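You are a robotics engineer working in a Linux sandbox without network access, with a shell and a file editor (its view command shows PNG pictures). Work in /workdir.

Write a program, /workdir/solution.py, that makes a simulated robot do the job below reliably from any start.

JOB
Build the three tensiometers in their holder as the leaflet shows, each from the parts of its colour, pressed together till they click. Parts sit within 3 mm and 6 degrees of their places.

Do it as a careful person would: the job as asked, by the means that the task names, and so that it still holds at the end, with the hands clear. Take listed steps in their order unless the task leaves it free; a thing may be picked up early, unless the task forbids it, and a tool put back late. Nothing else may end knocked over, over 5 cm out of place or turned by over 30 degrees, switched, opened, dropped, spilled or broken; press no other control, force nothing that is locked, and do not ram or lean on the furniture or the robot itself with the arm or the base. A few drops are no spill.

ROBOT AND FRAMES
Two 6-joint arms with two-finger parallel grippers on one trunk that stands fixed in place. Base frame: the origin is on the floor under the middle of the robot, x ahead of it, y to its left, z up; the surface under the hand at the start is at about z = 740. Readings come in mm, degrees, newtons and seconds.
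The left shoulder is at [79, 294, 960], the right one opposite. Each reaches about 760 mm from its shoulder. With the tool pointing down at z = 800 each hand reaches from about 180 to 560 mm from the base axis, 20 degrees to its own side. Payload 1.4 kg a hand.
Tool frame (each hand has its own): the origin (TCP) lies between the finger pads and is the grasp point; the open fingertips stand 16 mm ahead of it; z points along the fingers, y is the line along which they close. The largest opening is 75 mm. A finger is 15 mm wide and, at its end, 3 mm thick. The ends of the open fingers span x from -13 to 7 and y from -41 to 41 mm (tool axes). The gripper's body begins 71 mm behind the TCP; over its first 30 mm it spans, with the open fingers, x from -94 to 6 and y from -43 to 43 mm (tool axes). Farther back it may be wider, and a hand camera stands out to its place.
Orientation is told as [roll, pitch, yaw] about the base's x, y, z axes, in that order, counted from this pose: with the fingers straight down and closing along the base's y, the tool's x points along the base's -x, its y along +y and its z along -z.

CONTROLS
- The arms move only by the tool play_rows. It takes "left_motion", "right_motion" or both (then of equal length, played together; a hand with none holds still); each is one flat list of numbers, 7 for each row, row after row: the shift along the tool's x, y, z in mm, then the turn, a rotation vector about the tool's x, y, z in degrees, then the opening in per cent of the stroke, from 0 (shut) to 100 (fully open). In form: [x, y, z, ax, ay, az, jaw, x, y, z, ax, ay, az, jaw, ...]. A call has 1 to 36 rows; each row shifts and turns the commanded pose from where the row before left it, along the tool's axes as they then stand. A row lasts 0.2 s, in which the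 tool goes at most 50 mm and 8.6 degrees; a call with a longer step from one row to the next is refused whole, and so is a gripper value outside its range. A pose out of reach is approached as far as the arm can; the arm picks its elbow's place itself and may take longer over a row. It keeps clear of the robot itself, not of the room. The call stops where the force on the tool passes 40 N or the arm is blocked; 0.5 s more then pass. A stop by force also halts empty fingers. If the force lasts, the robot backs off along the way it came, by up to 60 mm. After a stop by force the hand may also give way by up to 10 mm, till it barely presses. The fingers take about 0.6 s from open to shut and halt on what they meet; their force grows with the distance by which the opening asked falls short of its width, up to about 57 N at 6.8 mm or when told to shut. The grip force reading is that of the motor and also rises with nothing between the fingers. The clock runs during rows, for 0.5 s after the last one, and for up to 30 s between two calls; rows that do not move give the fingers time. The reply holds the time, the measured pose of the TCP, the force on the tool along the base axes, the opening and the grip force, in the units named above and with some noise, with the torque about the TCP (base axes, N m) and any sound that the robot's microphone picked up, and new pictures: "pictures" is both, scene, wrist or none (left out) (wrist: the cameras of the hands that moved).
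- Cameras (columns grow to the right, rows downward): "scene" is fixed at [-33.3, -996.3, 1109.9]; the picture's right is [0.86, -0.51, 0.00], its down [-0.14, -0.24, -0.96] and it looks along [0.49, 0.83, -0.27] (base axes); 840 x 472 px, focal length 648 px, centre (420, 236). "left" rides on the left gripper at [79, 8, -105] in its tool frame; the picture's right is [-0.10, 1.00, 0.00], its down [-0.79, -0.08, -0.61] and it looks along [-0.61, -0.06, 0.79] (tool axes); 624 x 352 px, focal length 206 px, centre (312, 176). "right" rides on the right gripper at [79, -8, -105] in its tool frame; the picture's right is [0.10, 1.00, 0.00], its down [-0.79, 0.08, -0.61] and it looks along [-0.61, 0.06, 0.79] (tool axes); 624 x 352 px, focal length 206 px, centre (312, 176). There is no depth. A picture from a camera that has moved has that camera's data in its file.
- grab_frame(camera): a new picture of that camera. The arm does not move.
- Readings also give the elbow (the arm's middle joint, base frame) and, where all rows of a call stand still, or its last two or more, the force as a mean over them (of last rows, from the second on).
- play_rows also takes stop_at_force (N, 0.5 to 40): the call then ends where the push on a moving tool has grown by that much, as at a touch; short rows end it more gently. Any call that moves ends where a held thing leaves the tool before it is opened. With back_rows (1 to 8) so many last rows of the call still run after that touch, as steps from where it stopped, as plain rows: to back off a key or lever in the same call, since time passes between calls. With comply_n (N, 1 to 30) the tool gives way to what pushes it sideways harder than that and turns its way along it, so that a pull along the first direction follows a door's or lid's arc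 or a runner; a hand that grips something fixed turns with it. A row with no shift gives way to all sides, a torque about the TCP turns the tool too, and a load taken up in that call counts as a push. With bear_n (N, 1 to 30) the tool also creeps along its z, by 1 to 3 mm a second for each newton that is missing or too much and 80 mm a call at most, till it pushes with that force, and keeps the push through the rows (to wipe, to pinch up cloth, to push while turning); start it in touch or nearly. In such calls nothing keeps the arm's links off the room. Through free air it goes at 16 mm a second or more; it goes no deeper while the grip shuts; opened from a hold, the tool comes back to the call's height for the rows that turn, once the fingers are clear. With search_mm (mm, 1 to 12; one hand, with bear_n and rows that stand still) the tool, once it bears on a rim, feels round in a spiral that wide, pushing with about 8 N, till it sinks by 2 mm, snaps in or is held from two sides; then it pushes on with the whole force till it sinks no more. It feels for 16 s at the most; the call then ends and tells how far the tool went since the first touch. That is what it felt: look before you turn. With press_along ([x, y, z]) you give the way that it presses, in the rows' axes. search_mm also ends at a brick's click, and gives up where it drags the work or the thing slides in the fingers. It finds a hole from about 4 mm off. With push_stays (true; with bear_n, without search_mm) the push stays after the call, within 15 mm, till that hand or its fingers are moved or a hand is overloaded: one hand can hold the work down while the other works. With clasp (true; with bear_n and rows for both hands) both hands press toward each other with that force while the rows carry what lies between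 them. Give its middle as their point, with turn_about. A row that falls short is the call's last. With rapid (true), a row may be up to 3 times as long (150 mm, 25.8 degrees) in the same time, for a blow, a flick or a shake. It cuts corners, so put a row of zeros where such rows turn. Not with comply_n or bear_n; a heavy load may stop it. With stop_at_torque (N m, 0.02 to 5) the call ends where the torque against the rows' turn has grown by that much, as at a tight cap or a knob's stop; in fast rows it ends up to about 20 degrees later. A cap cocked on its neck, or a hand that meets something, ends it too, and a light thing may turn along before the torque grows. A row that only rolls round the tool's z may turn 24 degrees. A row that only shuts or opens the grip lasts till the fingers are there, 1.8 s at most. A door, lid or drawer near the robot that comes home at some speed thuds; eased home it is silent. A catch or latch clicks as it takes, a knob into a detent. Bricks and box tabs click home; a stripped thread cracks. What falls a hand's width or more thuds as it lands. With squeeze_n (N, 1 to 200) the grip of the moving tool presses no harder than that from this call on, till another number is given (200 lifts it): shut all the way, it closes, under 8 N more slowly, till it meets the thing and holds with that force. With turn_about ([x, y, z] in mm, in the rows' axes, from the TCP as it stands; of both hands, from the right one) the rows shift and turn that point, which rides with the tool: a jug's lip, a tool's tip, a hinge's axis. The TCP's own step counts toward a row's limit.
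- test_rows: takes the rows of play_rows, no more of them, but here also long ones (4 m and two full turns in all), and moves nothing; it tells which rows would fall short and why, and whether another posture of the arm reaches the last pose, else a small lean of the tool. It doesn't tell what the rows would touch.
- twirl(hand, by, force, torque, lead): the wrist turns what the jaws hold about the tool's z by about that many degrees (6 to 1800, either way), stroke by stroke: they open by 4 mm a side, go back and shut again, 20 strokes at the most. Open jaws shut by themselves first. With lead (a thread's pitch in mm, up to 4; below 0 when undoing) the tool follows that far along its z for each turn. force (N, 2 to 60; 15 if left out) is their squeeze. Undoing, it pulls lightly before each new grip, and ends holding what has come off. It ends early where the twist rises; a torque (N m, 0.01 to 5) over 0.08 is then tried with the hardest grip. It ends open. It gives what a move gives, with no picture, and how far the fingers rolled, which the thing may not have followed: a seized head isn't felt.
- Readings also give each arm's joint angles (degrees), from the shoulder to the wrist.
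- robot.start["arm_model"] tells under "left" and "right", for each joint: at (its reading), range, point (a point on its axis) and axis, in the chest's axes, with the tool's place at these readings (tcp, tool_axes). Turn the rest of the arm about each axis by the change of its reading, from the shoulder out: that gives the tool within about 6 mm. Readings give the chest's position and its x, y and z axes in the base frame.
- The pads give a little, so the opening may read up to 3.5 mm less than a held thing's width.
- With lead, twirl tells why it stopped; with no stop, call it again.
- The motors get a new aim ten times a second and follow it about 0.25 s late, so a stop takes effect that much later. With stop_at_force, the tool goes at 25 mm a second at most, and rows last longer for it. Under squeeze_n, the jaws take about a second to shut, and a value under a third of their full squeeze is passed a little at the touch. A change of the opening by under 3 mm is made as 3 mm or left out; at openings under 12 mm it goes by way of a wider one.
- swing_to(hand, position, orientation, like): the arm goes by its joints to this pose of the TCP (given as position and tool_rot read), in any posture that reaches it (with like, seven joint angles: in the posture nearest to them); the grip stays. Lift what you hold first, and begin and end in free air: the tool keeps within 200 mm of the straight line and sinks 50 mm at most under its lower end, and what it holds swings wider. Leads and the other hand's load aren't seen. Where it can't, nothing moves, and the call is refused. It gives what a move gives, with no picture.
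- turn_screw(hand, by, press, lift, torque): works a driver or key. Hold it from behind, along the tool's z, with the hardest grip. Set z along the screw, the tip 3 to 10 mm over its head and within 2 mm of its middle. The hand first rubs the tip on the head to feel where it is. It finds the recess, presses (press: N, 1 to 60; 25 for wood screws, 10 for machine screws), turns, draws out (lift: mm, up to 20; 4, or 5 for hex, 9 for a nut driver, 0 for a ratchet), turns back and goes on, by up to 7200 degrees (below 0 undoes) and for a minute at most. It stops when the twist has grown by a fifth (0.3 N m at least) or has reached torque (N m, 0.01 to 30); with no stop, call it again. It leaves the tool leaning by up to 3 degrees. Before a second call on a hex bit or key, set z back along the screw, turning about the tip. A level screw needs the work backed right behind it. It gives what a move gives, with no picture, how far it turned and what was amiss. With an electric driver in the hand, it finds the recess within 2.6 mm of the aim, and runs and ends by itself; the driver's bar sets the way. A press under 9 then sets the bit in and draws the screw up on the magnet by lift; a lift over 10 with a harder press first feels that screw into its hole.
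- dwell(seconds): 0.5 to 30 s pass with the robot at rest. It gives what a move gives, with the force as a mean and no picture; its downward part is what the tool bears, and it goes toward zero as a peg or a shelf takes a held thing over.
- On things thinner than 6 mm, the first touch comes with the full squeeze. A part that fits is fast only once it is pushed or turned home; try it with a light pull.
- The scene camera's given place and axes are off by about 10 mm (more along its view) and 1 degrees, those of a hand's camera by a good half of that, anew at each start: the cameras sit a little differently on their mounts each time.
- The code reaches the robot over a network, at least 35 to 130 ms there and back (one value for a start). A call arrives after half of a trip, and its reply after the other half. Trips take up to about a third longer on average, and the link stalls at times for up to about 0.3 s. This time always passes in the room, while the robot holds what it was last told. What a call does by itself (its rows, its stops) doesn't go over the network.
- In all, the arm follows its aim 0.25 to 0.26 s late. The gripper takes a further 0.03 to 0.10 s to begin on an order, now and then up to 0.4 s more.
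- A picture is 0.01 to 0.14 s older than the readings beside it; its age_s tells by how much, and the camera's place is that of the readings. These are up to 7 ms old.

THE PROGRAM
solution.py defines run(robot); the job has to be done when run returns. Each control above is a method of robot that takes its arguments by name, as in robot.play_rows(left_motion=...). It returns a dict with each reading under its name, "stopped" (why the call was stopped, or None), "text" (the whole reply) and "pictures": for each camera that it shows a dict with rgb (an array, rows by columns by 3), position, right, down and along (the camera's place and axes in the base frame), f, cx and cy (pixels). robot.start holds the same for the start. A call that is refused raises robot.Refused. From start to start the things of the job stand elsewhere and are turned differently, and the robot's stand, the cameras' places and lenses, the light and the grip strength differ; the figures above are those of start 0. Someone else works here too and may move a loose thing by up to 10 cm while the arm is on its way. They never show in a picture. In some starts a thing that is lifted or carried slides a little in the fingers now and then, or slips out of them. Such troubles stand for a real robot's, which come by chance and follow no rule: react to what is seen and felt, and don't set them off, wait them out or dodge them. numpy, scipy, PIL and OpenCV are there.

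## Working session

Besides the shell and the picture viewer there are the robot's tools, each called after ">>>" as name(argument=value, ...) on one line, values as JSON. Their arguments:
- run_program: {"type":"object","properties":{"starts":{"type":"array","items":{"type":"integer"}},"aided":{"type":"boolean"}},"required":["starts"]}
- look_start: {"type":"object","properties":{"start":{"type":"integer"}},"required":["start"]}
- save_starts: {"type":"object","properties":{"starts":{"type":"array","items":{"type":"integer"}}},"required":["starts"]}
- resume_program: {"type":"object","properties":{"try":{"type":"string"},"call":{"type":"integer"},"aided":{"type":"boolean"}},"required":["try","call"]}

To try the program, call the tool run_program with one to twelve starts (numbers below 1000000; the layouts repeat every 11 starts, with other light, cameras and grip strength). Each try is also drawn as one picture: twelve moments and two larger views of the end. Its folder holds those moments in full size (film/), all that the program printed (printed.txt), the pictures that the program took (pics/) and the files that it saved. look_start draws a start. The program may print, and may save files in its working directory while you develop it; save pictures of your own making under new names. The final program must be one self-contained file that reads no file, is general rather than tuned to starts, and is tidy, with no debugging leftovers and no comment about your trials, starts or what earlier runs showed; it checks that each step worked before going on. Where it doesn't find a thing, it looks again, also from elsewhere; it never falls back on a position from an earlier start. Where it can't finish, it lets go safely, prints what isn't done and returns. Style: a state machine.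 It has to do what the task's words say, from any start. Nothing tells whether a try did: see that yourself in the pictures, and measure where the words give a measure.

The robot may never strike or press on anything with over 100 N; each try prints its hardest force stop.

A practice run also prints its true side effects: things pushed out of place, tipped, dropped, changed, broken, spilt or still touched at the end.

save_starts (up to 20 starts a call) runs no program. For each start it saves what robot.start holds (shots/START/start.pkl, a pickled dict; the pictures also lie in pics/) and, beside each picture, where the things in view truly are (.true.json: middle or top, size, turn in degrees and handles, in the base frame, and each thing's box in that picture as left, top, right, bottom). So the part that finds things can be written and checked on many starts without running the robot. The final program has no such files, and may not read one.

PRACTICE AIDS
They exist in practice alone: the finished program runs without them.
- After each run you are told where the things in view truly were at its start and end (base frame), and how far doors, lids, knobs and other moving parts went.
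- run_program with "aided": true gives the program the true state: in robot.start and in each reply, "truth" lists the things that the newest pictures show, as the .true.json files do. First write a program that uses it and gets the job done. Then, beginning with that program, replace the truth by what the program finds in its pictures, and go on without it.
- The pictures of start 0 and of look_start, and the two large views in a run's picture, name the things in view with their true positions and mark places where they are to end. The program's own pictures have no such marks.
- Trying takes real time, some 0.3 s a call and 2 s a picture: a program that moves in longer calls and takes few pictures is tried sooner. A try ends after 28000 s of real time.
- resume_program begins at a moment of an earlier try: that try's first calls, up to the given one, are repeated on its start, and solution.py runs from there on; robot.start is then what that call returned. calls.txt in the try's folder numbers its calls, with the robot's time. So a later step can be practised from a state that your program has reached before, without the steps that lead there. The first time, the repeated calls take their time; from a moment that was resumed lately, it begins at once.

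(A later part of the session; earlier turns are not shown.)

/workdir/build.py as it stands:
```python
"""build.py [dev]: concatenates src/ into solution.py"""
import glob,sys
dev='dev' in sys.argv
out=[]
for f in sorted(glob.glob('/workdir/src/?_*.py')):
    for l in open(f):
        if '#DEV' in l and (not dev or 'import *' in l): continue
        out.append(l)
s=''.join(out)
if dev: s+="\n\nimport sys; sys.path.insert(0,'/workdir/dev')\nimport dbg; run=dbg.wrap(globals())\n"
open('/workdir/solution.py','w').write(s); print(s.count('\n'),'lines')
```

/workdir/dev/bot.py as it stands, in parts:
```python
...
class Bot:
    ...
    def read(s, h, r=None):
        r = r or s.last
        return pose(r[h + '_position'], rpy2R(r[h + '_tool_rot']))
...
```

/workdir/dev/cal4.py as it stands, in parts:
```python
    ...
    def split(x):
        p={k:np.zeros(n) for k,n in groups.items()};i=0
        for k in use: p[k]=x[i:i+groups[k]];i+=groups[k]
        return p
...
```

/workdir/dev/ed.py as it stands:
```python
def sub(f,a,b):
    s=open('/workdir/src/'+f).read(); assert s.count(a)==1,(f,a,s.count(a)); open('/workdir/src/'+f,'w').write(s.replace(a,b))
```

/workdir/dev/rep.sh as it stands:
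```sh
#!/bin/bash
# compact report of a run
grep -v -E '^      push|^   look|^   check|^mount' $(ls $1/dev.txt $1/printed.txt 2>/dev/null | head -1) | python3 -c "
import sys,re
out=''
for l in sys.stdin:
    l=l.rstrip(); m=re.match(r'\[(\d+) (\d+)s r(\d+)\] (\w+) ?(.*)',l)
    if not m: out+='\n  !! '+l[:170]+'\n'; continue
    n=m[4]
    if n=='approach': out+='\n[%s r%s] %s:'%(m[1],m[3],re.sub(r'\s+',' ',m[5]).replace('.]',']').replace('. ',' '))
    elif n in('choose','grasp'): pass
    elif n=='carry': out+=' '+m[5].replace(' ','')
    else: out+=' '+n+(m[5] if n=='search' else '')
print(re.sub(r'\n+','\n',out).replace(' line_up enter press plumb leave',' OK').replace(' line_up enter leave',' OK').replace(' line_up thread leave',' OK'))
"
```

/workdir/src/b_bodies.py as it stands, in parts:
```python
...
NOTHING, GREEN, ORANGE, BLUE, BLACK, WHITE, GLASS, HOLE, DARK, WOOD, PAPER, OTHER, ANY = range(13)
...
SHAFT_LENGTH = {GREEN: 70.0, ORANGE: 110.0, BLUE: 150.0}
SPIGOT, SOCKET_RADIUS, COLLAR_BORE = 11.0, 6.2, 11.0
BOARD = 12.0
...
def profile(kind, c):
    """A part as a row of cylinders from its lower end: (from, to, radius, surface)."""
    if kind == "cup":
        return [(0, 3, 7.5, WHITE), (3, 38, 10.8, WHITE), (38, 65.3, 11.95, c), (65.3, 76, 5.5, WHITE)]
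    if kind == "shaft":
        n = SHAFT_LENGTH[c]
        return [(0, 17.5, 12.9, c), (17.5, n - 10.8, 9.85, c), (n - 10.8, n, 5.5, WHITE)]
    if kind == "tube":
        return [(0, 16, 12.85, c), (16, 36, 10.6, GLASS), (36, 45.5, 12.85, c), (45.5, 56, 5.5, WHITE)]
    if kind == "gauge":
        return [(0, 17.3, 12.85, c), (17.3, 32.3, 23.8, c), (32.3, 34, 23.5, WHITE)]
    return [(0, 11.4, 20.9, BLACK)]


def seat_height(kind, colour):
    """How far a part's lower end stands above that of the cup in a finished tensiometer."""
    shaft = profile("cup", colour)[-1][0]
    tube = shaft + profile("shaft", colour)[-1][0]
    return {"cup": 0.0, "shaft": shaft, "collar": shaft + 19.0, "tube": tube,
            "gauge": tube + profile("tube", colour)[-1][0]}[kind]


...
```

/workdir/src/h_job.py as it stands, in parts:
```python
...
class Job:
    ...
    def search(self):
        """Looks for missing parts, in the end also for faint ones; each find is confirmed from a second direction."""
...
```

```bash
cd /workdir; cat dev/pr.py; sed -n 1,60p runs/042_start81/dev.txt | cut -c1-150 | tail -25; grep -n -A22 "green tube" runs/042_start81/dev.txt | cut -c1-150 | tail -45
```

```text
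"""press summary: per press, max force, sink, click, then check"""
import sys,re
for run in sys.argv[1:]:
    print('==',run); name='';cur=None
    for l in open(run+('/dev.txt' if __import__('os').path.exists(run+'/dev.txt') else '/printed.txt')):
        m=re.match(r'\[(\d+) .*?\] (\w+) ?(.*)',l)
        if m:
            if m[2]=='approach': name=' '.join(m[3].split()[:2])+' '+re.search(r'(left|right) lean \S+ h\S+',m[3])[0]
            if m[2]=='press': cur=[m[1],name,[],[]]
            if m[2]=='choose' and cur:
                p=max(cur[2],key=lambda r:r[0]) if cur[2] else (0,0,0,'')
                print(cur[0],cur[1],'F',p[0],'h',p[1],'Fz',p[2],p[3],'| end h',cur[2][-1][1] if cur[2] else '',cur[3]); cur=None
        elif cur and l.startswith('      push'):
            m=re.match(r' +push \S+ (\d+)N h (\S+) \[.*?\] \[(.*?)\](.*)',l); cur[2].append((int(m[1]),m[2],m[3].split()[-1],m[4].strip()[:30]))
        elif cur and l.startswith('   check'): cur[3].append(re.sub(r'\s+',' ',l.split('at')[1]).strip())
[71 196s r435] approach orange cup at [490.  51. 790.] t0 left lean 60 h50 cost 0.2 open 38 -> STACK
   look 12 target [53 60] c [489.9  51.2 789.7] t0.0
   look 13 target [70 80] c [490.2  51.  789.5] t0.2
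[77 213s r447] grasp 
   look 14 load 0.59 d [-1.4 -0.7 -1.8  1.4] lean 61
[80 217s r454] carry w 22.9
[81 223s r461] line_up 
   look 15 load 0.68 d [ 0.  0.  0. -0.] lean 59
   look 16 load 0.63 d [ 0.2 -0.  -0.3  0.7] lean 60
[84 227s r468] enter 
      push 28.0 0N h 31.4 [ 0.6  0.1 -0.  -0.1 -0.1  0.1] [-0.  0.  2.]   
      push 26.4 0N h 30.1 [ 0.6 -1.  -0.  -0.3 -0.3  0.1] [ 2. -1.  1.]   
      push 25.1 2N h 27.2 [ 1.1 -1.2 -0.  -0.4 -0.5  0.1] [ 2. -1.  1.]   
      push 22.2 2N h 24.3 [ 1.8 -0.8 -0.  -0.4 -0.5  0.1] [-1.  2.  1.]   
      push 15.3 2N h 17.4 [ 1.3 -1.7 -0.  -0.3 -0.4  0.1] [ 4. -3.  1.]   
      push 8.4 2N h 11.3 [ 1.  -1.3 -0.  -0.3 -0.4  0.1] [ 2. -1.  3.]   
      push 2.3 2N h 3.9 [ 1.2 -1.4 -0.  -0.3 -0.4  0.1] [ 3. -2.  2.]   
      push 0.0 2N h 1.6 [ 1.1 -1.3 -0.  -0.3 -0.4  0.1] [ 1. -2.  1.]   
      push 1.6 0N h 2.6 [ 2.6 -0.4 -0.1 -0.6 -0.7  0.2] [ 2. -2. -0.]   
[93 237s r480] leave 
[95 240s r482] verify 
   look 17
   check 62/66 share 0.69 at 0 [ 1.3 -0.4 -0.7] 0.5
[96 241s r484] choose 
[96 241s r484] approach blue cup at [463. 347. 778.] t0 left lean 60 h50 cost 0.3 open 38 -> STACK
263:[375 744s r969] approach green tube at [ 551. -311.  753.] t90 right lean 90 h8 cost 4.7 open 40 -> STACK
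264-   look 71 target [78 85] c [ 550.2 -311.7  753.1] t89.6
265-   look 72 target [ 89 104] c [ 550.3 -311.6  753.1] t89.5
266-[384 760s r981] grasp 
267-   look 73 load 0.75 d [1.2 0.1 0.6 1.7] lean 92
268-[387 764s r986] carry w 24.9
269-[389 777s r1000] line_up 
270-   look 74 target [ 65 123] c [505.8 -17.8 820.5] t0.3 load 0.77 d [1.3 0.1 1.2 0.7] lean 91
271-   look 75 target [ 96 155] c [506.  -18.5 820.9] t0.6 load 0.79 d [ 1.  -0.2  1.1  0.4] lean 91
272-[392 781s r1006] enter 
273-      push 6.8 0N h 6.4 [-0.8 -0.2 -0.  -0.2  0.  -0. ] [-2. -1.  0.]   
274-      push 1.4 0N h 2.2 [-0.4 -0.9 -0.   0.1 -0.3 -0.1] [-2. -2.  3.]   
275-[394 783s r1009] press 
276-      push 0.0 4N h 1.8 [ 0.3 -0.2 -0.   0.2 -0.1 -0.2] [0. 2. 4.]   
277-      push 0.0 8N h 0.3 [-0.6 -0.7 -0.  -0.1 -0.2 -0.4] [0. 0. 9.]   
278-      push 0.0 12N h -1.3 [ 0.1 -2.1 -0.  -0.4  0.2 -0.6] [-0.  0. 12.]   
279-      push 0.0 16N h -3.7 [-0.8 -2.   0.1 -0.7  0.8 -0.5] [ 2.  1. 15.] snap  
280-      push 0.0 0N h 1.8 [ 0.6 -0.6 -0.1  0.5 -0.6 -0.2] [ 0. -1. -0.]   
281-[399 789s r1016] plumb 
282-[404 799s r1029] leave 
283-[406 802s r1032] verify 
284-   look 76 target [35 55] c [506.3 -18.3 820.9] t0.6
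285-   check 68/96 share 0.77 at 0 [-0.7  0.1  0.6] 1.0
```

```bash
cd /workdir; cat > dev/hs.py <<'E'
"""heights at the end of enter / after the press, per kind; entry failures"""
import sys,re,collections,numpy as np,os
H=collections.defaultdict(list); fail=collections.Counter(); n=collections.Counter(); chk=collections.defaultdict(list); stuck=collections.defaultdict(list)
for run in sys.argv[1:]:
    if not os.path.exists(run+'/dev.txt'): continue
    st=None; kind=None; hs=[]; he=None
    for l in open(run+'/dev.txt'):
        m=re.match(r'\[(\d+) .*?\] (\w+) ?(.*)',l)
        if m:
            if st=='enter':
                n[kind]+=1
                if m[2]=='press': he=hs[-1]
                elif m[2]!='leave':
                    fail[kind]+=1
                    if len(hs)>1: stuck[kind].append(hs[-2])
            if st=='press' and he is not None and hs: H[kind].append((he,hs[-1])); he=None
            st=m[2]; hs=[]
            if st=='approach': kind=m[3].split()[1]
        elif l.startswith('      push'): hs.append(float(l.split()[4]))
        elif l.startswith('   check'):
            v=re.search(r'\[(.*)\]',l)[1].split(); chk[kind].append([float(x) for x in v])
for k in n:
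    print(k,'entries',n[k],'failed',fail[k],'stuck h',np.round(np.percentile(stuck[k],[0,25,50,75,100]),1) if stuck[k] else '')
    if H[k]: print('   h at entry',np.percentile(np.array(H[k])[:,0],[0,10,50,90,100]).round(1),' after',np.percentile(np.array(H[k])[:,1],[0,10,50,90,100]).round(1))
for k in chk: c=np.array(chk[k]); print(k,'check z',np.percentile(c[:,2],[0,10,50,90,100]).round(1),'xy',np.median(c[:,:2],0))
E
python dev/hs.py runs/041_* runs/042_*
```

```text
cup entries 66 failed 0 stuck h 
shaft entries 68 failed 2 stuck h [ 9.   9.3  9.6 10.  10.3]
   h at entry [-2.4  0.6  1.8  2.3  2.5]  after [-1.6 -0.6  0.5  1.8  3.3]
tube entries 88 failed 23 stuck h [ 7.5  9.1 10.1 11.3 12.9]
   h at entry [0.8 1.2 2.  2.3 2.5]  after [-2.2 -0.7  0.7  2.3  3.6]
gauge entries 80 failed 15 stuck h [11.6 12.2 12.4 12.8 13.5]
   h at entry [0.9 1.8 2.1 2.4 2.9]  after [-1.2 -0.3  0.8  1.5  4.7]
cup check z [-1.8 -1.3 -0.7 -0.1 32. ] xy [ 0.4  -0.25]
shaft check z [-2.7 -1.1  0.4  2.  12. ] xy [0.2 0.1]
collar check z [-2.4 -2.1 -1.6 -1.  -0.4] xy [0.6 0.3]
tube check z [-0.1  0.4  1.8  3.3  6.1] xy [0.3 0. ]
gauge check z [0.6 1.  1.7 3.2 4. ] xy [-0.2 -0.2]
```

```bash
cd /workdir; rm -rf /tmp/src_ctx9; cp -r src /tmp/src_ctx9; python - <<'E'
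exec(open('/workdir/dev/ed.py').read())
sub('b_bodies.py','SPIGOT, SOCKET_RADIUS, COLLAR_BORE = 11.0, 6.2, 11.0','SPIGOT, SOCKET_RADIUS, COLLAR_BORE = 10.0, 6.2, 11.0')
sub('b_bodies.py','(38, 65.3, 11.95, c), (65.3, 76, 5.5, WHITE)','(38, 66, 11.95, c), (66, 76, 5.5, WHITE)')
sub('b_bodies.py','(17.5, n - 10.8, 9.85, c), (n - 10.8, n, 5.5, WHITE)','(17.5, n - SPIGOT, 9.85, c), (n - SPIGOT, n, 5.5, WHITE)')
sub('b_bodies.py','(36, 45.5, 12.85, c), (45.5, 56, 5.5, WHITE)','(36, 46.5, 12.85, c), (46.5, 56, 5.5, WHITE)')
sub('b_bodies.py','"collar": shaft + 19.0','"collar": shaft + 18.0')
E
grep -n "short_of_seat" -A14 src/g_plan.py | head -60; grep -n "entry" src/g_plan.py
```

```text
244:    def short_of_seat(self, kind, colour):
245-        """A collar is let go of where the hand's body nears the top of the shaft; it slides the rest of the way."""
246-        return max(1.0, self.world.entry(kind, colour) - 80) if kind == "collar" else 0.0
247-
248-    def seat(self, part, colour, grips):
249-        """The site of a part's place on its stack."""
250-        T, entry = self.world.place_of(part.kind, colour, upright=True), self.world.entry(part.kind, colour)
251:        short = self.short_of_seat(part.kind, colour)
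252-        return Site(self.world, part.at(shifted(T, short * UP)), grips, [part], rise=entry - short + HOVER, seat=True)
253-
254-    def free_spots(self, part):
255-        """A few places on the bare bench with room all round, in easy reach."""
256-        x0, _, y0, y1 = self.world.bench
257-        spots = grid(np.arange(x0 + 65, 600, 15), np.arange(y0 + 100, y1 - 150, 15), [TABLE + 0.8])
258-        room = np.min([solid.distance(spots + 8 * UP) for thing in self.world.things if thing is not part
259-                       for solid in thing.solids()], 0) - part.length / 2
260-        room = np.min([room, spots[:, 0] - x0 - 30, spots[:, 1] - y0 - 70], 0)
261-        awkward = np.min([np.abs(norm((spots - arm.model.root)[:, :2]) - 370) for arm in self.arms], 0)
262-        room[(np.abs(spots - self.world.holder.centre)[:, 1] < 270) & (spots[:, 0] > self.world.holder.centre[0] - 100)] = 0
263-        worth = np.where(room > 18, np.minimum(room, 65) - 0.25 * awkward - 0.03 * norm(spots - part.centre), -np.inf)
264-        chosen = []
265-        while len(chosen) < 4 and np.isfinite(worth.max()):
246:        return max(1.0, self.world.entry(kind, colour) - 80) if kind == "collar" else 0.0
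250:        T, entry = self.world.place_of(part.kind, colour, upright=True), self.world.entry(part.kind, colour)
252:        return Site(self.world, part.at(shifted(T, short * UP)), grips, [part], rise=entry - short + HOVER, seat=True)
```

```bash
cd /workdir; cat /tmp/stop; python build.py dev
```

```text
9999
2472 lines
```

>>> run_program(starts=[83,84,85,86,87,88,89,90,91,92,93])

```text
start 83: the program ran to its end; ended at 1283 s after 715 calls; force stops 0; side effects: none; picture: runs/050_start83/film.png
truly, at the start (base frame, mm): ceramic cup middle [393.0, 241.0, 778.0], turned 160.0 degrees; drip collar middle [436.0, -363.0, 746.0], turned 142.0 degrees; ceramic cup middle [429.0, -120.0, 752.0], turned 109.0 degrees; drip collar middle [374.0, 51.0, 746.0], turned -5.0 degrees; ceramic cup middle [361.0, 161.0, 778.0], turned -146.0 degrees; drip collar middle [361.0, -143.0, 746.0], turned 152.0 degrees; shaft middle [422.0, -72.0, 751.0], turned -47.0 degrees; sight tube middle [450.0, -559.0, 765.0], turned 2.0 degrees; vacuum gauge middle [470.0, -265.0, 757.0], turned 134.0 degrees; shaft middle [623.0, 62.0, 807.0], turned -106.0 degrees; sight tube middle [493.0, -707.0, 753.0], turned 34.0 degrees; vacuum gauge middle [654.0, -329.0, 757.0], turned 130.0 degrees; shaft middle [646.0, 141.0, 827.0], turned -106.0 degrees; sight tube middle [423.0, -499.0, 759.0], turned -169.0 degrees; vacuum gauge middle [649.0, -184.0, 757.0], turned -114.0 degrees; cup rack middle [580.0, 74.0, 757.0], turned -106.0 degrees
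truly, at the end (base frame, mm): ceramic cup middle [564.0, -115.0, 790.0], turned 107.0 degrees; drip collar middle [564.0, -210.0, 842.0], turned 163.0 degrees; ceramic cup middle [565.0, -210.0, 790.0], turned 108.0 degrees; drip collar middle [565.0, -305.0, 842.0], turned -25.0 degrees; ceramic cup middle [565.0, -304.0, 790.0], turned 154.0 degrees; drip collar middle [565.0, -116.0, 842.0], turned 140.0 degrees; shaft middle [564.0, -115.0, 853.0], turned 126.0 degrees; sight tube middle [564.0, -115.0, 906.0], turned -151.0 degrees; vacuum gauge middle [564.0, -115.0, 942.0], turned 153.0 degrees; shaft middle [565.0, -210.0, 873.0], turned -135.0 degrees; sight tube middle [565.0, -210.0, 946.0], turned 178.0 degrees; vacuum gauge middle [565.0, -210.0, 982.0], turned 139.0 degrees; shaft middle [565.0, -304.0, 893.0], turned -126.0 degrees; sight tube middle [565.0, -304.0, 986.0], turned -139.0 degrees; vacuum gauge middle [565.0, -304.0, 1022.0], turned -124.0 degrees; peg board middle [503.0, -535.0, 750.0], turned -90.0 degrees
END real 1581 calls 715

start 84: the program ran to its end; ended at 1298 s after 659 calls; force stops 0; side effects: none; picture: runs/050_start84/film.png
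truly, at the start (base frame, mm): ceramic cup middle [480.0, 313.0, 790.0], turned 64.0 degrees; drip collar middle [330.0, -49.0, 746.0], turned 106.0 degrees; ceramic cup middle [287.0, 114.0, 778.0], turned -51.0 degrees; drip collar middle [425.0, -59.0, 746.0], turned 167.0 degrees; ceramic cup middle [493.0, 457.0, 752.0], turned 174.0 degrees; drip collar middle [591.0, 17.0, 746.0], turned -69.0 degrees; shaft middle [598.0, 91.0, 751.0], turned -95.0 degrees; sight tube middle [563.0, -247.0, 753.0], turned -107.0 degrees; vacuum gauge middle [311.0, -423.0, 757.0], turned -126.0 degrees; shaft middle [519.0, 276.0, 807.0], turned -101.0 degrees; sight tube middle [351.0, -117.0, 753.0], turned 117.0 degrees; vacuum gauge middle [450.0, -240.0, 760.0], turned 176.0 degrees; shaft middle [534.0, 357.0, 827.0], turned -101.0 degrees; sight tube middle [516.0, -385.0, 765.0], turned -52.0 degrees; vacuum gauge middle [339.0, -321.0, 757.0], turned -95.0 degrees; peg board middle [460.0, -375.0, 750.0], turned -90.0 degrees
truly, at the end (base frame, mm): ceramic cup middle [515.0, 35.0, 790.0], turned 34.0 degrees; drip collar middle [515.0, -154.0, 842.0], turned 85.0 degrees; ceramic cup middle [515.0, -60.0, 790.0], turned -81.0 degrees; drip collar middle [515.0, -60.0, 842.0], turned 137.0 degrees; ceramic cup middle [515.0, -155.0, 790.0], turned 52.0 degrees; drip collar middle [514.0, 34.0, 842.0], turned -88.0 degrees; shaft middle [515.0, 35.0, 853.0], turned 116.0 degrees; sight tube middle [515.0, 35.0, 906.0], turned -141.0 degrees; vacuum gauge middle [515.0, 35.0, 942.0], turned -25.0 degrees; shaft middle [515.0, -60.0, 873.0], turned -141.0 degrees; sight tube middle [515.0, -60.0, 946.0], turned -35.0 degrees; vacuum gauge middle [515.0, -60.0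, 982.0], turned 69.0 degrees; shaft middle [515.0, -155.0, 893.0], turned -152.0 degrees; sight tube middle [515.0, -155.0, 986.0], turned 65.0 degrees; vacuum gauge middle [515.0, -155.0, 1022.0], turned -45.0 degrees; cup rack middle [475.0, 285.0, 757.0], turned -101.0 degrees
END real 1587 calls 659

start 85: the program ran to its end; ended at 1101 s after 591 calls; force stops 0; side effects: none; picture: runs/050_start85/film.png
truly, at the start (base frame, mm): ceramic cup middle [386.0, 68.0, 778.0], turned 76.0 degrees; drip collar middle [342.0, 133.0, 746.0], turned 35.0 degrees; ceramic cup middle [588.0, 37.0, 778.0], turned 5.0 degrees; drip collar middle [598.0, -57.0, 746.0], turned 48.0 degrees; ceramic cup middle [462.0, 334.0, 778.0], turned 172.0 degrees; drip collar middle [640.0, -379.0, 746.0], turned 79.0 degrees; shaft middle [525.0, 389.0, 751.0], turned 34.0 degrees; sight tube middle [263.0, -445.0, 753.0], turned -165.0 degrees; vacuum gauge middle [592.0, -295.0, 757.0], turned -83.0 degrees; shaft middle [633.0, 278.0, 807.0], turned -62.0 degrees; sight tube middle [339.0, -506.0, 753.0], turned 168.0 degrees; vacuum gauge middle [450.0, -418.0, 769.0], turned -168.0 degrees; shaft middle [595.0, 351.0, 827.0], turned -62.0 degrees; sight tube middle [344.0, -556.0, 753.0], turned -96.0 degrees; vacuum gauge middle [394.0, -106.0, 757.0], turned -87.0 degrees; peg board middle [460.0, -425.0, 750.0], turned -90.0 degrees
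truly, at the end (base frame, mm): ceramic cup middle [514.0, -15.0, 790.0], turned 55.0 degrees; drip collar middle [515.0, -14.0, 842.0], turned 9.0 degrees; ceramic cup middle [515.0, -110.0, 790.0], turned -13.0 degrees; drip collar middle [514.0, -204.0, 842.0], turned 55.0 degrees; ceramic cup middle [515.0, -205.0, 790.0], turned 102.0 degrees; drip collar middle [515.0, -110.0, 842.0], turned 111.0 degrees; shaft middle [514.0, -15.0, 853.0], turned 138.0 degrees; sight tube middle [514.0, -15.0, 906.0], turned -54.0 degrees; vacuum gauge middle [514.0, -15.0, 942.0], turned -53.0 degrees; shaft middle [515.0, -110.0, 873.0], turned -100.0 degrees; sight tube middle [515.0, -110.0, 946.0], turned -29.0 degrees; vacuum gauge middle [515.0, -110.0, 982.0], turned -128.0 degrees; shaft middle [515.0, -205.0, 893.0], turned -111.0 degrees; sight tube middle [515.0, -205.0, 986.0], turned -157.0 degrees; vacuum gauge middle [515.0, -205.0, 1022.0], turned -108.0 degrees; peg board middle [460.0, -425.0, 750.0], turned -90.0 degrees
END real 1434 calls 591

start 86: the program ran to its end; ended at 1071 s after 581 calls; force stops 0; side effects: none; picture: runs/050_start86/film.png
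truly, at the start (base frame, mm): ceramic cup middle [580.0, 71.0, 778.0], turned -75.0 degrees; drip collar middle [302.0, -256.0, 746.0], turned -1.0 degrees; ceramic cup middle [278.0, 44.0, 778.0], turned 129.0 degrees; drip collar middle [293.0, -353.0, 746.0], turned -115.0 degrees; ceramic cup middle [570.0, 212.0, 778.0], turned -163.0 degrees; drip collar middle [315.0, -40.0, 746.0], turned -49.0 degrees; shaft middle [282.0, -173.0, 751.0], turned 122.0 degrees; sight tube middle [427.0, -239.0, 753.0], turned -2.0 degrees; vacuum gauge middle [348.0, -562.0, 757.0], turned 103.0 degrees; shaft middle [453.0, 143.0, 807.0], turned -106.0 degrees; sight tube middle [381.0, -211.0, 753.0], turned -110.0 degrees; vacuum gauge middle [519.0, -629.0, 757.0], turned -170.0 degrees; shaft middle [476.0, 222.0, 827.0], turned -106.0 degrees; sight tube middle [340.0, -424.0, 753.0], turned -28.0 degrees; vacuum gauge middle [433.0, -308.0, 757.0], turned 65.0 degrees; cup rack middle [410.0, 155.0, 757.0], turned -106.0 degrees
truly, at the end (base frame, mm): ceramic cup middle [515.0, -65.0, 790.0], turned -108.0 degrees; drip collar middle [515.0, -160.0, 842.0], turned -11.0 degrees; ceramic cup middle [515.0, -160.0, 790.0], turned 91.0 degrees; drip collar middle [515.0, -256.0, 842.0], turned -44.0 degrees; ceramic cup middle [515.0, -255.0, 790.0], turned -153.0 degrees; drip collar middle [515.0, -66.0, 842.0], turned -70.0 degrees; shaft middle [515.0, -65.0, 853.0], turned 148.0 degrees; sight tube middle [515.0, -65.0, 906.0], turned -141.0 degrees; vacuum gauge middle [515.0, -65.0, 942.0], turned 172.0 degrees; shaft middle [515.0, -160.0, 873.0], turned -136.0 degrees; sight tube middle [515.0, -160.0, 946.0], turned -159.0 degrees; vacuum gauge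 middle [515.0, -160.0, 982.0], turned -110.0 degrees; shaft middle [515.0, -255.0, 893.0], turned -145.0 degrees; sight tube middle [515.0, -255.0, 986.0], turned 54.0 degrees; vacuum gauge middle [515.0, -255.0, 1022.0], turned 105.0 degrees; cup rack middle [410.0, 155.0, 757.0], turned -106.0 degrees
END real 1390 calls 581

start 87: the program ran to its end; ended at 1205 s after 668 calls; force stops 0; side effects: none; picture: runs/050_start87/film.png
truly, at the start (base frame, mm): ceramic cup middle [671.0, 76.0, 778.0], turned 80.0 degrees; drip collar middle [410.0, -185.0, 746.0], turned -134.0 degrees; ceramic cup middle [549.0, -218.0, 752.0], turned 6.0 degrees; drip collar middle [531.0, -160.0, 746.0], turned -90.0 degrees; ceramic cup middle [555.0, 318.0, 778.0], turned 45.0 degrees; drip collar middle [459.0, 12.0, 746.0], turned 11.0 degrees; shaft middle [418.0, 338.0, 751.0], turned -178.0 degrees; sight tube middle [683.0, -485.0, 753.0], turned 145.0 degrees; vacuum gauge middle [389.0, -215.0, 757.0], turned 160.0 degrees; shaft middle [525.0, 195.0, 807.0], turned -102.0 degrees; sight tube middle [680.0, -357.0, 753.0], turned 90.0 degrees; vacuum gauge middle [457.0, -487.0, 757.0], turned 64.0 degrees; shaft middle [542.0, 275.0, 827.0], turned -102.0 degrees; sight tube middle [465.0, -259.0, 753.0], turned 134.0 degrees; vacuum gauge middle [411.0, -366.0, 757.0], turned -4.0 degrees; cup rack middle [481.0, 204.0, 757.0], turned -102.0 degrees
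truly, at the end (base frame, mm): ceramic cup middle [615.0, -15.0, 790.0], turned 68.0 degrees; drip collar middle [614.0, -205.0, 842.0], turned -174.0 degrees; ceramic cup middle [615.0, -110.0, 790.0], turned 114.0 degrees; drip collar middle [615.0, -110.0, 842.0], turned -109.0 degrees; ceramic cup middle [615.0, -205.0, 790.0], turned 33.0 degrees; drip collar middle [615.0, -15.0, 842.0], turned 1.0 degrees; shaft middle [615.0, -15.0, 853.0], turned 154.0 degrees; sight tube middle [615.0, -15.0, 906.0], turned 132.0 degrees; vacuum gauge middle [615.0, -15.0, 942.0], turned -118.0 degrees; shaft middle [615.0, -110.0, 873.0], turned -129.0 degrees; sight tube middle [615.0, -110.0, 946.0], turned -158.0 degrees; vacuum gauge middle [615.0, -110.0, 982.0], turned 84.0 degrees; shaft middle [615.0, -205.0, 893.0], turned -154.0 degrees; sight tube middle [615.0, -205.0, 986.0], turned -180.0 degrees; vacuum gauge middle [615.0, -205.0, 1022.0], turned 17.0 degrees; cup rack middle [481.0, 204.0, 757.0], turned -102.0 degrees
END real 1447 calls 668

start 88: the program ran to its end; ended at 1328 s after 710 calls; force stops 0; side effects: none; picture: runs/050_start88/film.png
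truly, at the start (base frame, mm): ceramic cup middle [363.0, 219.0, 778.0], turned -122.0 degrees; drip collar middle [601.0, 85.0, 746.0], turned -52.0 degrees; ceramic cup middle [307.0, -184.0, 778.0], turned 151.0 degrees; drip collar middle [587.0, -34.0, 746.0], turned 60.0 degrees; ceramic cup middle [432.0, 0.0, 778.0], turned -153.0 degrees; drip collar middle [599.0, -125.0, 746.0], turned -23.0 degrees; shaft middle [395.0, 75.0, 751.0], turned 113.0 degrees; sight tube middle [509.0, -596.0, 753.0], turned -67.0 degrees; vacuum gauge middle [613.0, -453.0, 769.0], turned 40.0 degrees; shaft middle [505.0, 205.0, 807.0], turned -90.0 degrees; sight tube middle [423.0, -154.0, 753.0], turned 43.0 degrees; vacuum gauge middle [341.0, -510.0, 757.0], turned 70.0 degrees; shaft middle [505.0, 287.0, 827.0], turned -90.0 degrees; sight tube middle [334.0, -304.0, 753.0], turned -86.0 degrees; vacuum gauge middle [413.0, -230.0, 757.0], turned -9.0 degrees; cup rack middle [460.0, 205.0, 757.0], turned -90.0 degrees
truly, at the end (base frame, mm): ceramic cup middle [515.0, -15.0, 790.0], turned -157.0 degrees; drip collar middle [514.0, -205.0, 842.0], turned -54.0 degrees; ceramic cup middle [515.0, -110.0, 790.0], turned 178.0 degrees; drip collar middle [514.0, -109.0, 842.0], turned 47.0 degrees; ceramic cup middle [515.0, -205.0, 790.0], turned 178.0 degrees; drip collar middle [514.0, -15.0, 842.0], turned 25.0 degrees; shaft middle [515.0, -15.0, 853.0], turned 117.0 degrees; sight tube middle [515.0, -15.0, 906.0], turned 148.0 degrees; vacuum gauge middle [515.0, -15.0, 942.0], turned -138.0 degrees; shaft middle [515.0, -110.0, 873.0], turned -120.0 degrees; sight tube middle [515.0, -110.0, 946.0], turned -169.0 degrees; vacuum gauge middle [515.0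, -110.0, 982.0], turned -40.0 degrees; shaft middle [515.0, -205.0, 893.0], turned -129.0 degrees; sight tube middle [515.0, -204.0, 986.0], turned -158.0 degrees; vacuum gauge middle [515.0, -204.0, 1022.0], turned -9.0 degrees; cup rack middle [460.0, 205.0, 757.0], turned -90.0 degrees
setback: stopped in row 5 (right hand): the held thing left the tool; the commanded pose is now the measured o
setback: stopped in row 5 (right hand): the held thing left the tool; the commanded pose is now the measured o
END real 1597 calls 710

start 89: the program ran to its end; ended at 1088 s after 632 calls; force stops 0; side effects: none; picture: runs/050_start89/film.png
truly, at the start (base frame, mm): ceramic cup middle [487.0, 44.0, 778.0], turned 62.0 degrees; drip collar middle [301.0, 23.0, 746.0], turned 11.0 degrees; ceramic cup middle [550.0, 353.0, 778.0], turned -140.0 degrees; drip collar middle [578.0, -290.0, 746.0], turned -93.0 degrees; ceramic cup middle [335.0, 32.0, 778.0], turned 125.0 degrees; drip collar middle [393.0, -143.0, 746.0], turned -31.0 degrees; shaft middle [444.0, -136.0, 751.0], turned -173.0 degrees; sight tube middle [575.0, -485.0, 753.0], turned 102.0 degrees; vacuum gauge middle [357.0, -571.0, 757.0], turned -76.0 degrees; shaft middle [535.0, 193.0, 807.0], turned -97.0 degrees; sight tube middle [410.0, -246.0, 753.0], turned 31.0 degrees; vacuum gauge middle [569.0, -197.0, 757.0], turned 155.0 degrees; shaft middle [545.0, 274.0, 827.0], turned -97.0 degrees; sight tube middle [358.0, -365.0, 753.0], turned -112.0 degrees; vacuum gauge middle [283.0, -340.0, 757.0], turned -113.0 degrees; cup rack middle [491.0, 198.0, 757.0], turned -97.0 degrees
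truly, at the end (base frame, mm): ceramic cup middle [515.0, -15.0, 790.0], turned 71.0 degrees; drip collar middle [514.0, -111.0, 842.0], turned -19.0 degrees; ceramic cup middle [514.0, -110.0, 790.0], turned 171.0 degrees; drip collar middle [515.0, -15.0, 842.0], turned -33.0 degrees; ceramic cup middle [515.0, -205.0, 790.0], turned 85.0 degrees; drip collar middle [514.0, -205.0, 842.0], turned -51.0 degrees; shaft middle [515.0, -15.0, 853.0], turned -98.0 degrees; sight tube middle [516.0, -15.0, 906.0], turned -151.0 degrees; vacuum gauge middle [516.0, -15.0, 942.0], turned 7.0 degrees; shaft middle [514.0, -110.0, 873.0], turned -126.0 degrees; sight tube middle [514.0, -110.0, 946.0], turned 172.0 degrees; vacuum gauge middle [514.0, -110.0, 982.0], turned 174.0 degrees; shaft middle [515.0, -205.0, 893.0], turned -138.0 degrees; sight tube middle [515.0, -205.0, 986.0], turned 149.0 degrees; vacuum gauge middle [515.0, -205.0, 1022.0], turned -153.0 degrees; peg board middle [460.0, -425.0, 750.0], turned -90.0 degrees
END real 1420 calls 632

start 90: the program ran to its end; ended at 1195 s after 626 calls; force stops 0; side effects: none; picture: runs/050_start90/film.png
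truly, at the start (base frame, mm): ceramic cup middle [345.0, -113.0, 752.0], turned -173.0 degrees; drip collar middle [362.0, -171.0, 746.0], turned -73.0 degrees; ceramic cup middle [375.0, -308.0, 752.0], turned -50.0 degrees; drip collar middle [371.0, 48.0, 746.0], turned 51.0 degrees; ceramic cup middle [375.0, -71.0, 778.0], turned 78.0 degrees; drip collar middle [390.0, -398.0, 746.0], turned 135.0 degrees; shaft middle [490.0, -197.0, 751.0], turned -131.0 degrees; sight tube middle [683.0, -318.0, 753.0], turned 175.0 degrees; vacuum gauge middle [440.0, -284.0, 757.0], turned -142.0 degrees; shaft middle [591.0, 81.0, 807.0], turned -115.0 degrees; sight tube middle [636.0, -245.0, 753.0], turned 30.0 degrees; vacuum gauge middle [496.0, -586.0, 769.0], turned -31.0 degrees; shaft middle [625.0, 156.0, 827.0], turned -115.0 degrees; sight tube middle [427.0, -401.0, 753.0], turned -172.0 degrees; vacuum gauge middle [512.0, -362.0, 760.0], turned -33.0 degrees; cup rack middle [550.0, 100.0, 757.0], turned -115.0 degrees
truly, at the end (base frame, mm): ceramic cup middle [565.0, -115.0, 790.0], turned 32.0 degrees; drip collar middle [565.0, -211.0, 842.0], turned -82.0 degrees; ceramic cup middle [565.0, -210.0, 790.0], turned 92.0 degrees; drip collar middle [564.0, -305.0, 842.0], turned 4.0 degrees; ceramic cup middle [565.0, -305.0, 790.0], turned 40.0 degrees; drip collar middle [565.0, -115.0, 842.0], turned 164.0 degrees; shaft middle [565.0, -115.0, 853.0], turned -116.0 degrees; sight tube middle [565.0, -115.0, 906.0], turned -113.0 degrees; vacuum gauge middle [565.0, -115.0, 942.0], turned -165.0 degrees; shaft middle [565.0, -210.0, 873.0], turned -134.0 degrees; sight tube middle [565.0, -210.0, 946.0], turned 50.0 degrees; vacuum gauge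 middle [565.0, -210.0, 982.0], turned 20.0 degrees; shaft middle [565.0, -305.0, 893.0], turned -152.0 degrees; sight tube middle [565.0, -305.0, 986.0], turned 164.0 degrees; vacuum gauge middle [565.0, -305.0, 1022.0], turned 103.0 degrees; peg board middle [518.0, -566.0, 750.0], turned -96.0 degrees
END real 1497 calls 626

start 91: the program ran to its end; ended at 1287 s after 674 calls; force stops 0; side effects: none; picture: runs/050_start91/film.png
truly, at the start (base frame, mm): ceramic cup middle [345.0, 353.0, 778.0], turned 119.0 degrees; drip collar middle [324.0, 111.0, 746.0], turned -93.0 degrees; ceramic cup middle [484.0, 236.0, 790.0], turned 36.0 degrees; drip collar middle [364.0, -73.0, 746.0], turned -48.0 degrees; ceramic cup middle [473.0, -153.0, 790.0], turned -166.0 degrees; drip collar middle [410.0, -274.0, 746.0], turned 68.0 degrees; shaft middle [423.0, -23.0, 751.0], turned 155.0 degrees; sight tube middle [314.0, -366.0, 753.0], turned -142.0 degrees; vacuum gauge middle [352.0, -170.0, 757.0], turned 142.0 degrees; shaft middle [536.0, 251.0, 807.0], turned -87.0 degrees; sight tube middle [302.0, -442.0, 753.0], turned -150.0 degrees; vacuum gauge middle [572.0, -344.0, 757.0], turned -161.0 degrees; shaft middle [531.0, 333.0, 827.0], turned -87.0 degrees; sight tube middle [593.0, -193.0, 753.0], turned 101.0 degrees; vacuum gauge middle [437.0, -406.0, 769.0], turned 143.0 degrees; cup rack middle [491.0, 249.0, 757.0], turned -87.0 degrees
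truly, at the end (base frame, mm): ceramic cup middle [515.0, -15.0, 790.0], turned 78.0 degrees; drip collar middle [514.0, -15.0, 842.0], turned -97.0 degrees; ceramic cup middle [515.0, -110.0, 790.0], turned 9.0 degrees; drip collar middle [514.0, -111.0, 842.0], turned -62.0 degrees; ceramic cup middle [515.0, -205.0, 790.0], turned -178.0 degrees; drip collar middle [515.0, -205.0, 842.0], turned 88.0 degrees; shaft middle [515.0, -15.0, 853.0], turned 148.0 degrees; sight tube middle [516.0, -15.0, 906.0], turned -151.0 degrees; vacuum gauge middle [516.0, -14.0, 942.0], turned 152.0 degrees; shaft middle [515.0, -110.0, 873.0], turned -125.0 degrees; sight tube middle [515.0, -110.0, 946.0], turned -160.0 degrees; vacuum gauge middle [515.0, -110.0, 982.0], turned -130.0 degrees; shaft middle [515.0, -205.0, 893.0], turned -138.0 degrees; sight tube middle [515.0, -205.0, 986.0], turned 153.0 degrees; vacuum gauge middle [515.0, -205.0, 1022.0], turned 173.0 degrees; cup rack middle [491.0, 249.0, 757.0], turned -87.0 degrees
setback: stopped in row 6 (right hand): the held thing left the tool; the commanded pose is now the measured o
END real 1563 calls 674

start 92: the program ran to its end; ended at 3246 s after 1201 calls; force stops 0; side effects: none; picture: runs/050_start92/film.png
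truly, at the start (base frame, mm): ceramic cup middle [308.0, 229.0, 778.0], turned 3.0 degrees; drip collar middle [403.0, -103.0, 746.0], turned -21.0 degrees; ceramic cup middle [498.0, 54.0, 790.0], turned 87.0 degrees; drip collar middle [614.0, -101.0, 746.0], turned 172.0 degrees; ceramic cup middle [467.0, 349.0, 778.0], turned -99.0 degrees; drip collar middle [416.0, -37.0, 746.0], turned -7.0 degrees; shaft middle [367.0, 151.0, 751.0], turned 153.0 degrees; sight tube middle [564.0, -308.0, 753.0], turned 13.0 degrees; vacuum gauge middle [284.0, -221.0, 757.0], turned 45.0 degrees; shaft middle [499.0, 170.0, 807.0], turned -81.0 degrees; sight tube middle [564.0, -473.0, 753.0], turned -60.0 degrees; vacuum gauge middle [373.0, -430.0, 769.0], turned -179.0 degrees; shaft middle [486.0, 251.0, 827.0], turned -81.0 degrees; sight tube middle [491.0, -459.0, 753.0], turned 85.0 degrees; vacuum gauge middle [365.0, -260.0, 757.0], turned 6.0 degrees; cup rack middle [454.0, 163.0, 757.0], turned -81.0 degrees
truly, at the end (base frame, mm): ceramic cup middle [514.0, -15.0, 790.0], turned -28.0 degrees; drip collar middle [514.0, -15.0, 854.0], turned -3.0 degrees; ceramic cup middle [515.0, -110.0, 790.0], turned 79.0 degrees; drip collar middle [514.0, -15.0, 842.0], turned -134.0 degrees; ceramic cup middle [515.0, -205.0, 790.0], turned -159.0 degrees; drip collar middle [515.0, -110.0, 842.0], turned -18.0 degrees; shaft middle [514.0, -15.0, 853.0], turned 170.0 degrees; sight tube middle [514.0, -15.0, 906.0], turned 157.0 degrees; vacuum gauge middle [514.0, -15.0, 942.0], turned 86.0 degrees; shaft middle [515.0, -110.0, 873.0], turned -102.0 degrees; sight tube middle [515.0, -110.0, 946.0], turned 130.0 degrees; vacuum gauge middle [515.0, -110.0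, 982.0], turned -128.0 degrees; shaft middle [515.0, -205.0, 893.0], turned -120.0 degrees; sight tube middle [491.0, -459.0, 753.0], turned 85.0 degrees; vacuum gauge middle [365.0, -260.0, 757.0], turned 6.0 degrees; peg board middle [390.0, -450.0, 750.0], turned -107.0 degrees
setback: no free path for the right arm
not done: the blue tensiometer's collar
not done: the blue tensiometer's tube
not done: the blue tensiometer's gauge
END real 3075 calls 1201

start 93: the program ran to its end; ended at 1110 s after 587 calls; force stops 0; side effects: none; picture: runs/050_start93/film.png
truly, at the start (base frame, mm): ceramic cup middle [565.0, 130.0, 778.0], turned -130.0 degrees; drip collar middle [312.0, -115.0, 746.0], turned 20.0 degrees; ceramic cup middle [473.0, 79.0, 778.0], turned 175.0 degrees; drip collar middle [389.0, -56.0, 746.0], turned -132.0 degrees; ceramic cup middle [351.0, 306.0, 778.0], turned -35.0 degrees; drip collar middle [407.0, 47.0, 746.0], turned 109.0 degrees; shaft middle [460.0, 372.0, 751.0], turned 48.0 degrees; sight tube middle [356.0, -563.0, 753.0], turned 46.0 degrees; vacuum gauge middle [343.0, -494.0, 757.0], turned 100.0 degrees; shaft middle [505.0, 205.0, 807.0], turned -90.0 degrees; sight tube middle [357.0, -79.0, 753.0], turned 4.0 degrees; vacuum gauge middle [413.0, -401.0, 769.0], turned 53.0 degrees; shaft middle [505.0, 287.0, 827.0], turned -90.0 degrees; sight tube middle [340.0, -325.0, 753.0], turned -152.0 degrees; vacuum gauge middle [573.0, -332.0, 757.0], turned -133.0 degrees; cup rack middle [460.0, 205.0, 757.0], turned -90.0 degrees
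truly, at the end (base frame, mm): ceramic cup middle [515.0, -16.0, 790.0], turned -147.0 degrees; drip collar middle [514.0, -205.0, 842.0], turned -63.0 degrees; ceramic cup middle [515.0, -110.0, 790.0], turned 148.0 degrees; drip collar middle [515.0, -110.0, 842.0], turned -142.0 degrees; ceramic cup middle [514.0, -205.0, 790.0], turned -127.0 degrees; drip collar middle [515.0, -16.0, 842.0], turned 57.0 degrees; shaft middle [515.0, -16.0, 853.0], turned 164.0 degrees; sight tube middle [515.0, -16.0, 906.0], turned 171.0 degrees; vacuum gauge middle [515.0, -16.0, 942.0], turned 169.0 degrees; shaft middle [515.0, -110.0, 873.0], turned -116.0 degrees; sight tube middle [516.0, -111.0, 946.0], turned 19.0 degrees; vacuum gauge middle [516.0, -111.0, 982.0], turned 93.0 degrees; shaft middle [514.0, -205.0, 893.0], turned -132.0 degrees; sight tube middle [514.0, -205.0, 986.0], turned 76.0 degrees; vacuum gauge middle [514.0, -205.0, 1022.0], turned -123.0 degrees; cup rack middle [460.0, 205.0, 757.0], turned -90.0 degrees
setback: the fingers did not meet the drip collar as expected
END real 1423 calls 587
```

```bash
cd /workdir; python dev/hs.py runs/050_*; dev/rep.sh runs/050_start92 | cut -c1-260 | head -50
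```

```text
cup entries 33 failed 0 stuck h 
shaft entries 33 failed 0 stuck h 
   h at entry [0.4 0.8 1.8 2.2 2.5]  after [-2.2 -1.6 -0.4  1.3  2.1]
tube entries 42 failed 10 stuck h [ 8.4  8.6  9.2 10.  10.7]
   h at entry [-0.6  0.7  1.8  2.4  2.5]  after [-2.3 -1.3 -0.   2.1  2.6]
gauge entries 53 failed 21 stuck h [ 9.9 11.6 12.1 12.5 13.6]
   h at entry [1.2 1.6 2.2 2.4 2.6]  after [-1.  -0.8  0.   1.3  3. ]
cup check z [-2.1 -1.8 -1.3 -0.8 32. ] xy [ 0.9 -0.3]
shaft check z [-4.  -2.4 -0.5  0.9  1.6] xy [ 0.7 -0.1]
collar check z [-1.3 -1.1 -0.4  0.7 11.2] xy [0.8 0.1]
tube check z [-2.8 -0.2  0.6  2.   4.6] xy [0.5 0. ]
gauge check z [-0.6 -0.1  0.7  1.7  2.6] xy [-0.2 -0.1]
 survey
[32 r248] drip collar at [ 604 -108 746] t0 right lean 45 h13 cost 1.0 open 56 -> [330 12 746] t0: w39.0 set_down
[48 r308] green cup at [304 228 778] t0 right lean 52 h50 cost 0.3 open 38 -> STACK: w22.8 OK verify
[77 r371] orange cup at [490 50 790] t0 left lean 52 h50 cost 0.2 open 38 -> STACK: w23.1 OK verify
[110 r428] blue cup at [465 346 778] t0 left lean 60 h50 cost 0.3 open 38 -> STACK: w22.8 OK verify
[143 r491] green shaft at [361 149 752] t94 left lean 75 h9 cost 12.4 open 33 -> STACK: w24.6 OK verify
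[176 r567] orange shaft at [493 166 806] t0 left lean 45 h81 cost 2.1 open 34 -> STACK: w18.9 OK verify
[213 r636] blue shaft at [482 247 826] t0 left lean 60 h50 cost 3.1 open 34 -> STACK: w18.9 OK verify
[245 r702] drip collar at [330 13 746] t0 right lean 38 h13 cost 0.8 open 56 -> STACK: w39.3 line_up thread try_again w40.5 line_up try_again w40.5 line_up try_again w40.5 line_up thread try_again w40.5 line_up try_again w40.5 drop search['drip collar']
[335 r978] drip collar at [ 392 -106 746] t0 left lean 38 h13 cost 1.9 open 56 -> STACK: w39.9 OK verify
[367 r1050] drip collar at [508 -17 853] t2 right lean 82 h9 cost 2.2 open 56 -> STACK: w41.4
  !! setback: no free path for the right arm
 recover w41.4 line_up thread try_again w41.4 OK verify
[400 r1134] drip collar at [406 -40 746] t0 right lean 30 h12 cost 0.6 open 56 -> STACK: w39.9 OK verify search['drip collar']
[426 r1189] drip collar at [ 592 -228 747] t15 right lean 38 h13 cost 2.4 open 49 -> STACK: search['drip collar'] search['drip collar'] search['drip collar'] search['drip collar'] abandon
[634 r1760] green tube at [ 550 -313 753] t90 right lean 90 h8 cost 5.1 open 40 -> STACK: w25.2 OK verify
[667 r1823] orange tube at [ 547 -479 753] t90 right lean 90 h8 cost 5.6 open 33 -> STACK: w24.9 OK verify
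[702 r1881] green gauge at [ 271 -222 759] t0 left lean 38 h22 cost 1.6 open 62 -> STACK: w47.1 line_up enter line_up enter OK verify
[764 r1990] orange gauge at [ 358 -433 770] t1 right lean 30 h22 cost 1.4 open 62 -> STACK: w46.5 line_up enter OK verify take_up_again search['drip collar'] search['drip collar'] search['drip collar'] search['drip collar'] abandon take_up_again search['drip c
  !! not done: the blue tensiometer's collar
  !! not done: the blue tensiometer's tube
  !! not done: the blue tensiometer's gauge
  !! END real 3075 calls 1201
```

```bash
cd /workdir; for r in runs/050_* runs/042_*; do dev/rep.sh $r | grep -E "(gauge|tube) at.*STACK" | sed -E 's/^\[([0-9]+) r[0-9]+\] (\w+) (\w+) at .*\] (t[0-9]+) (\w+) lean (\S+) (h-?[0-9]+) .*STACK: (\S+)/\3 \2 \4 \5 \6 \7 \8 /' | awk '{n=gsub(/line_up enter/,""); print $1,$5,$6,n}' ; done | sort | awk '{k=$1" "$2" "$3; a[k]=a[k] $4} END{for(k in a) print k, a[k]}' | sort; grep -n "^\[2[4-9][0-9] \|^\[3[0-3][0-9] \|^   look" runs/050_start92/dev.txt | sed -n '/\[245 /,/search/p' | cut -c1-150 | head -60
```

```text
[306 at [ 0
[474 at [ 0
[519 at [ 0
gauge 30 h22 00000001
gauge 38 h22 0000000000000000000000000000000011111122222222
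gauge 38 h26 00
gauge 45 h23 000012
gauge 52 h23 0000
gauge 90 h26 00000
gauge 97 h26 000
tube 105 h7 0
tube 22 h11 00
tube 22 h35 00
tube 30 h36 000000000000000
tube 45 h36 00
tube 52 h37 0
tube 52 h41 0
tube 60 h39 000001
tube 60 h41 00
tube 68 h40 00
tube 75 h40 14
tube 75 h8 0
tube 82 h8 000000000122
tube 90 h39 00
tube 90 h8 0000000000000000000000011111122
tube 97 h8 00
173:[245 480s r701] choose 
174:[245 480s r702] approach drip collar at [330.  13. 746.] t0 right lean 38 h13 cost 0.8 open 56 -> STACK
175:   look 42 target [66 66] c [330.2  13.  745.7] t0.1
176:   look 43 target [71 71] c [330.4  13.3 745.7] t0.1
177:[253 502s r716] grasp 
178:   look 44 load 0.84 d [ 0.1 -0.  -0.1  0.1] lean 37
179:[256 507s r722] carry w 39.3
180:[257 513s r728] line_up 
181:   look 45 target [107 116] c [506.3 -19.6 819.5] t0.2 load 0.75 d [-0.   0.1  0.   0.3] lean 38
182:   look 46 target [109 131] c [506.5 -19.4 819.6] t0.2 load 0.80 d [-0.1  0.1  0.   0.2] lean 38
183:[263 519s r736] thread 
187:[267 531s r751] try_again 
188:[268 533s r753] carry w 40.5
189:[269 535s r756] line_up 
190:   look 47 target [100 113] c [504.6 -20.5 819. ] t1.7 load 0.63 d [0. 0. 0. 0.] lean 47
191:[270 536s r758] try_again 
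192:[271 537s r760] carry w 40.5
193:[272 541s r765] line_up 
194:   look 48 target [103 112] c [504.5 -20.2 818.7] t1.6 load 0.75 d [ 2.2 -0.   0.8  6.7] lean 53
195:[273 542s r767] try_again 
196:[274 543s r768] carry w 40.5
197:[275 548s r775] line_up 
198:   look 49 target [89 99] c [504.4 -20.1 819. ] t1.9 load 0.84 d [2.3 0.1 0.8 6.7] lean 53
199:   look 50 target [122 134] c [504.9 -20.4 819. ] t1.7 load 0.57 d [ 1.5 -0.2  0.7  4.3] lean 51
200:[279 553s r783] thread 
203:[282 563s r799] try_again 
204:[283 564s r800] carry w 40.5
205:[284 572s r810] line_up 
206:   look 51 target [ 89 110] c [503.4 -19.  819.7] t2.4 load 0.78 d [ 0.  0.  0. -0.] lean 104
207:[285 573s r813] try_again 
208:[286 575s r814] carry w 40.5
209:[286 575s r815] drop 
210:[289 580s r821] choose 
211:[289 580s r821] search ['drip collar']
```

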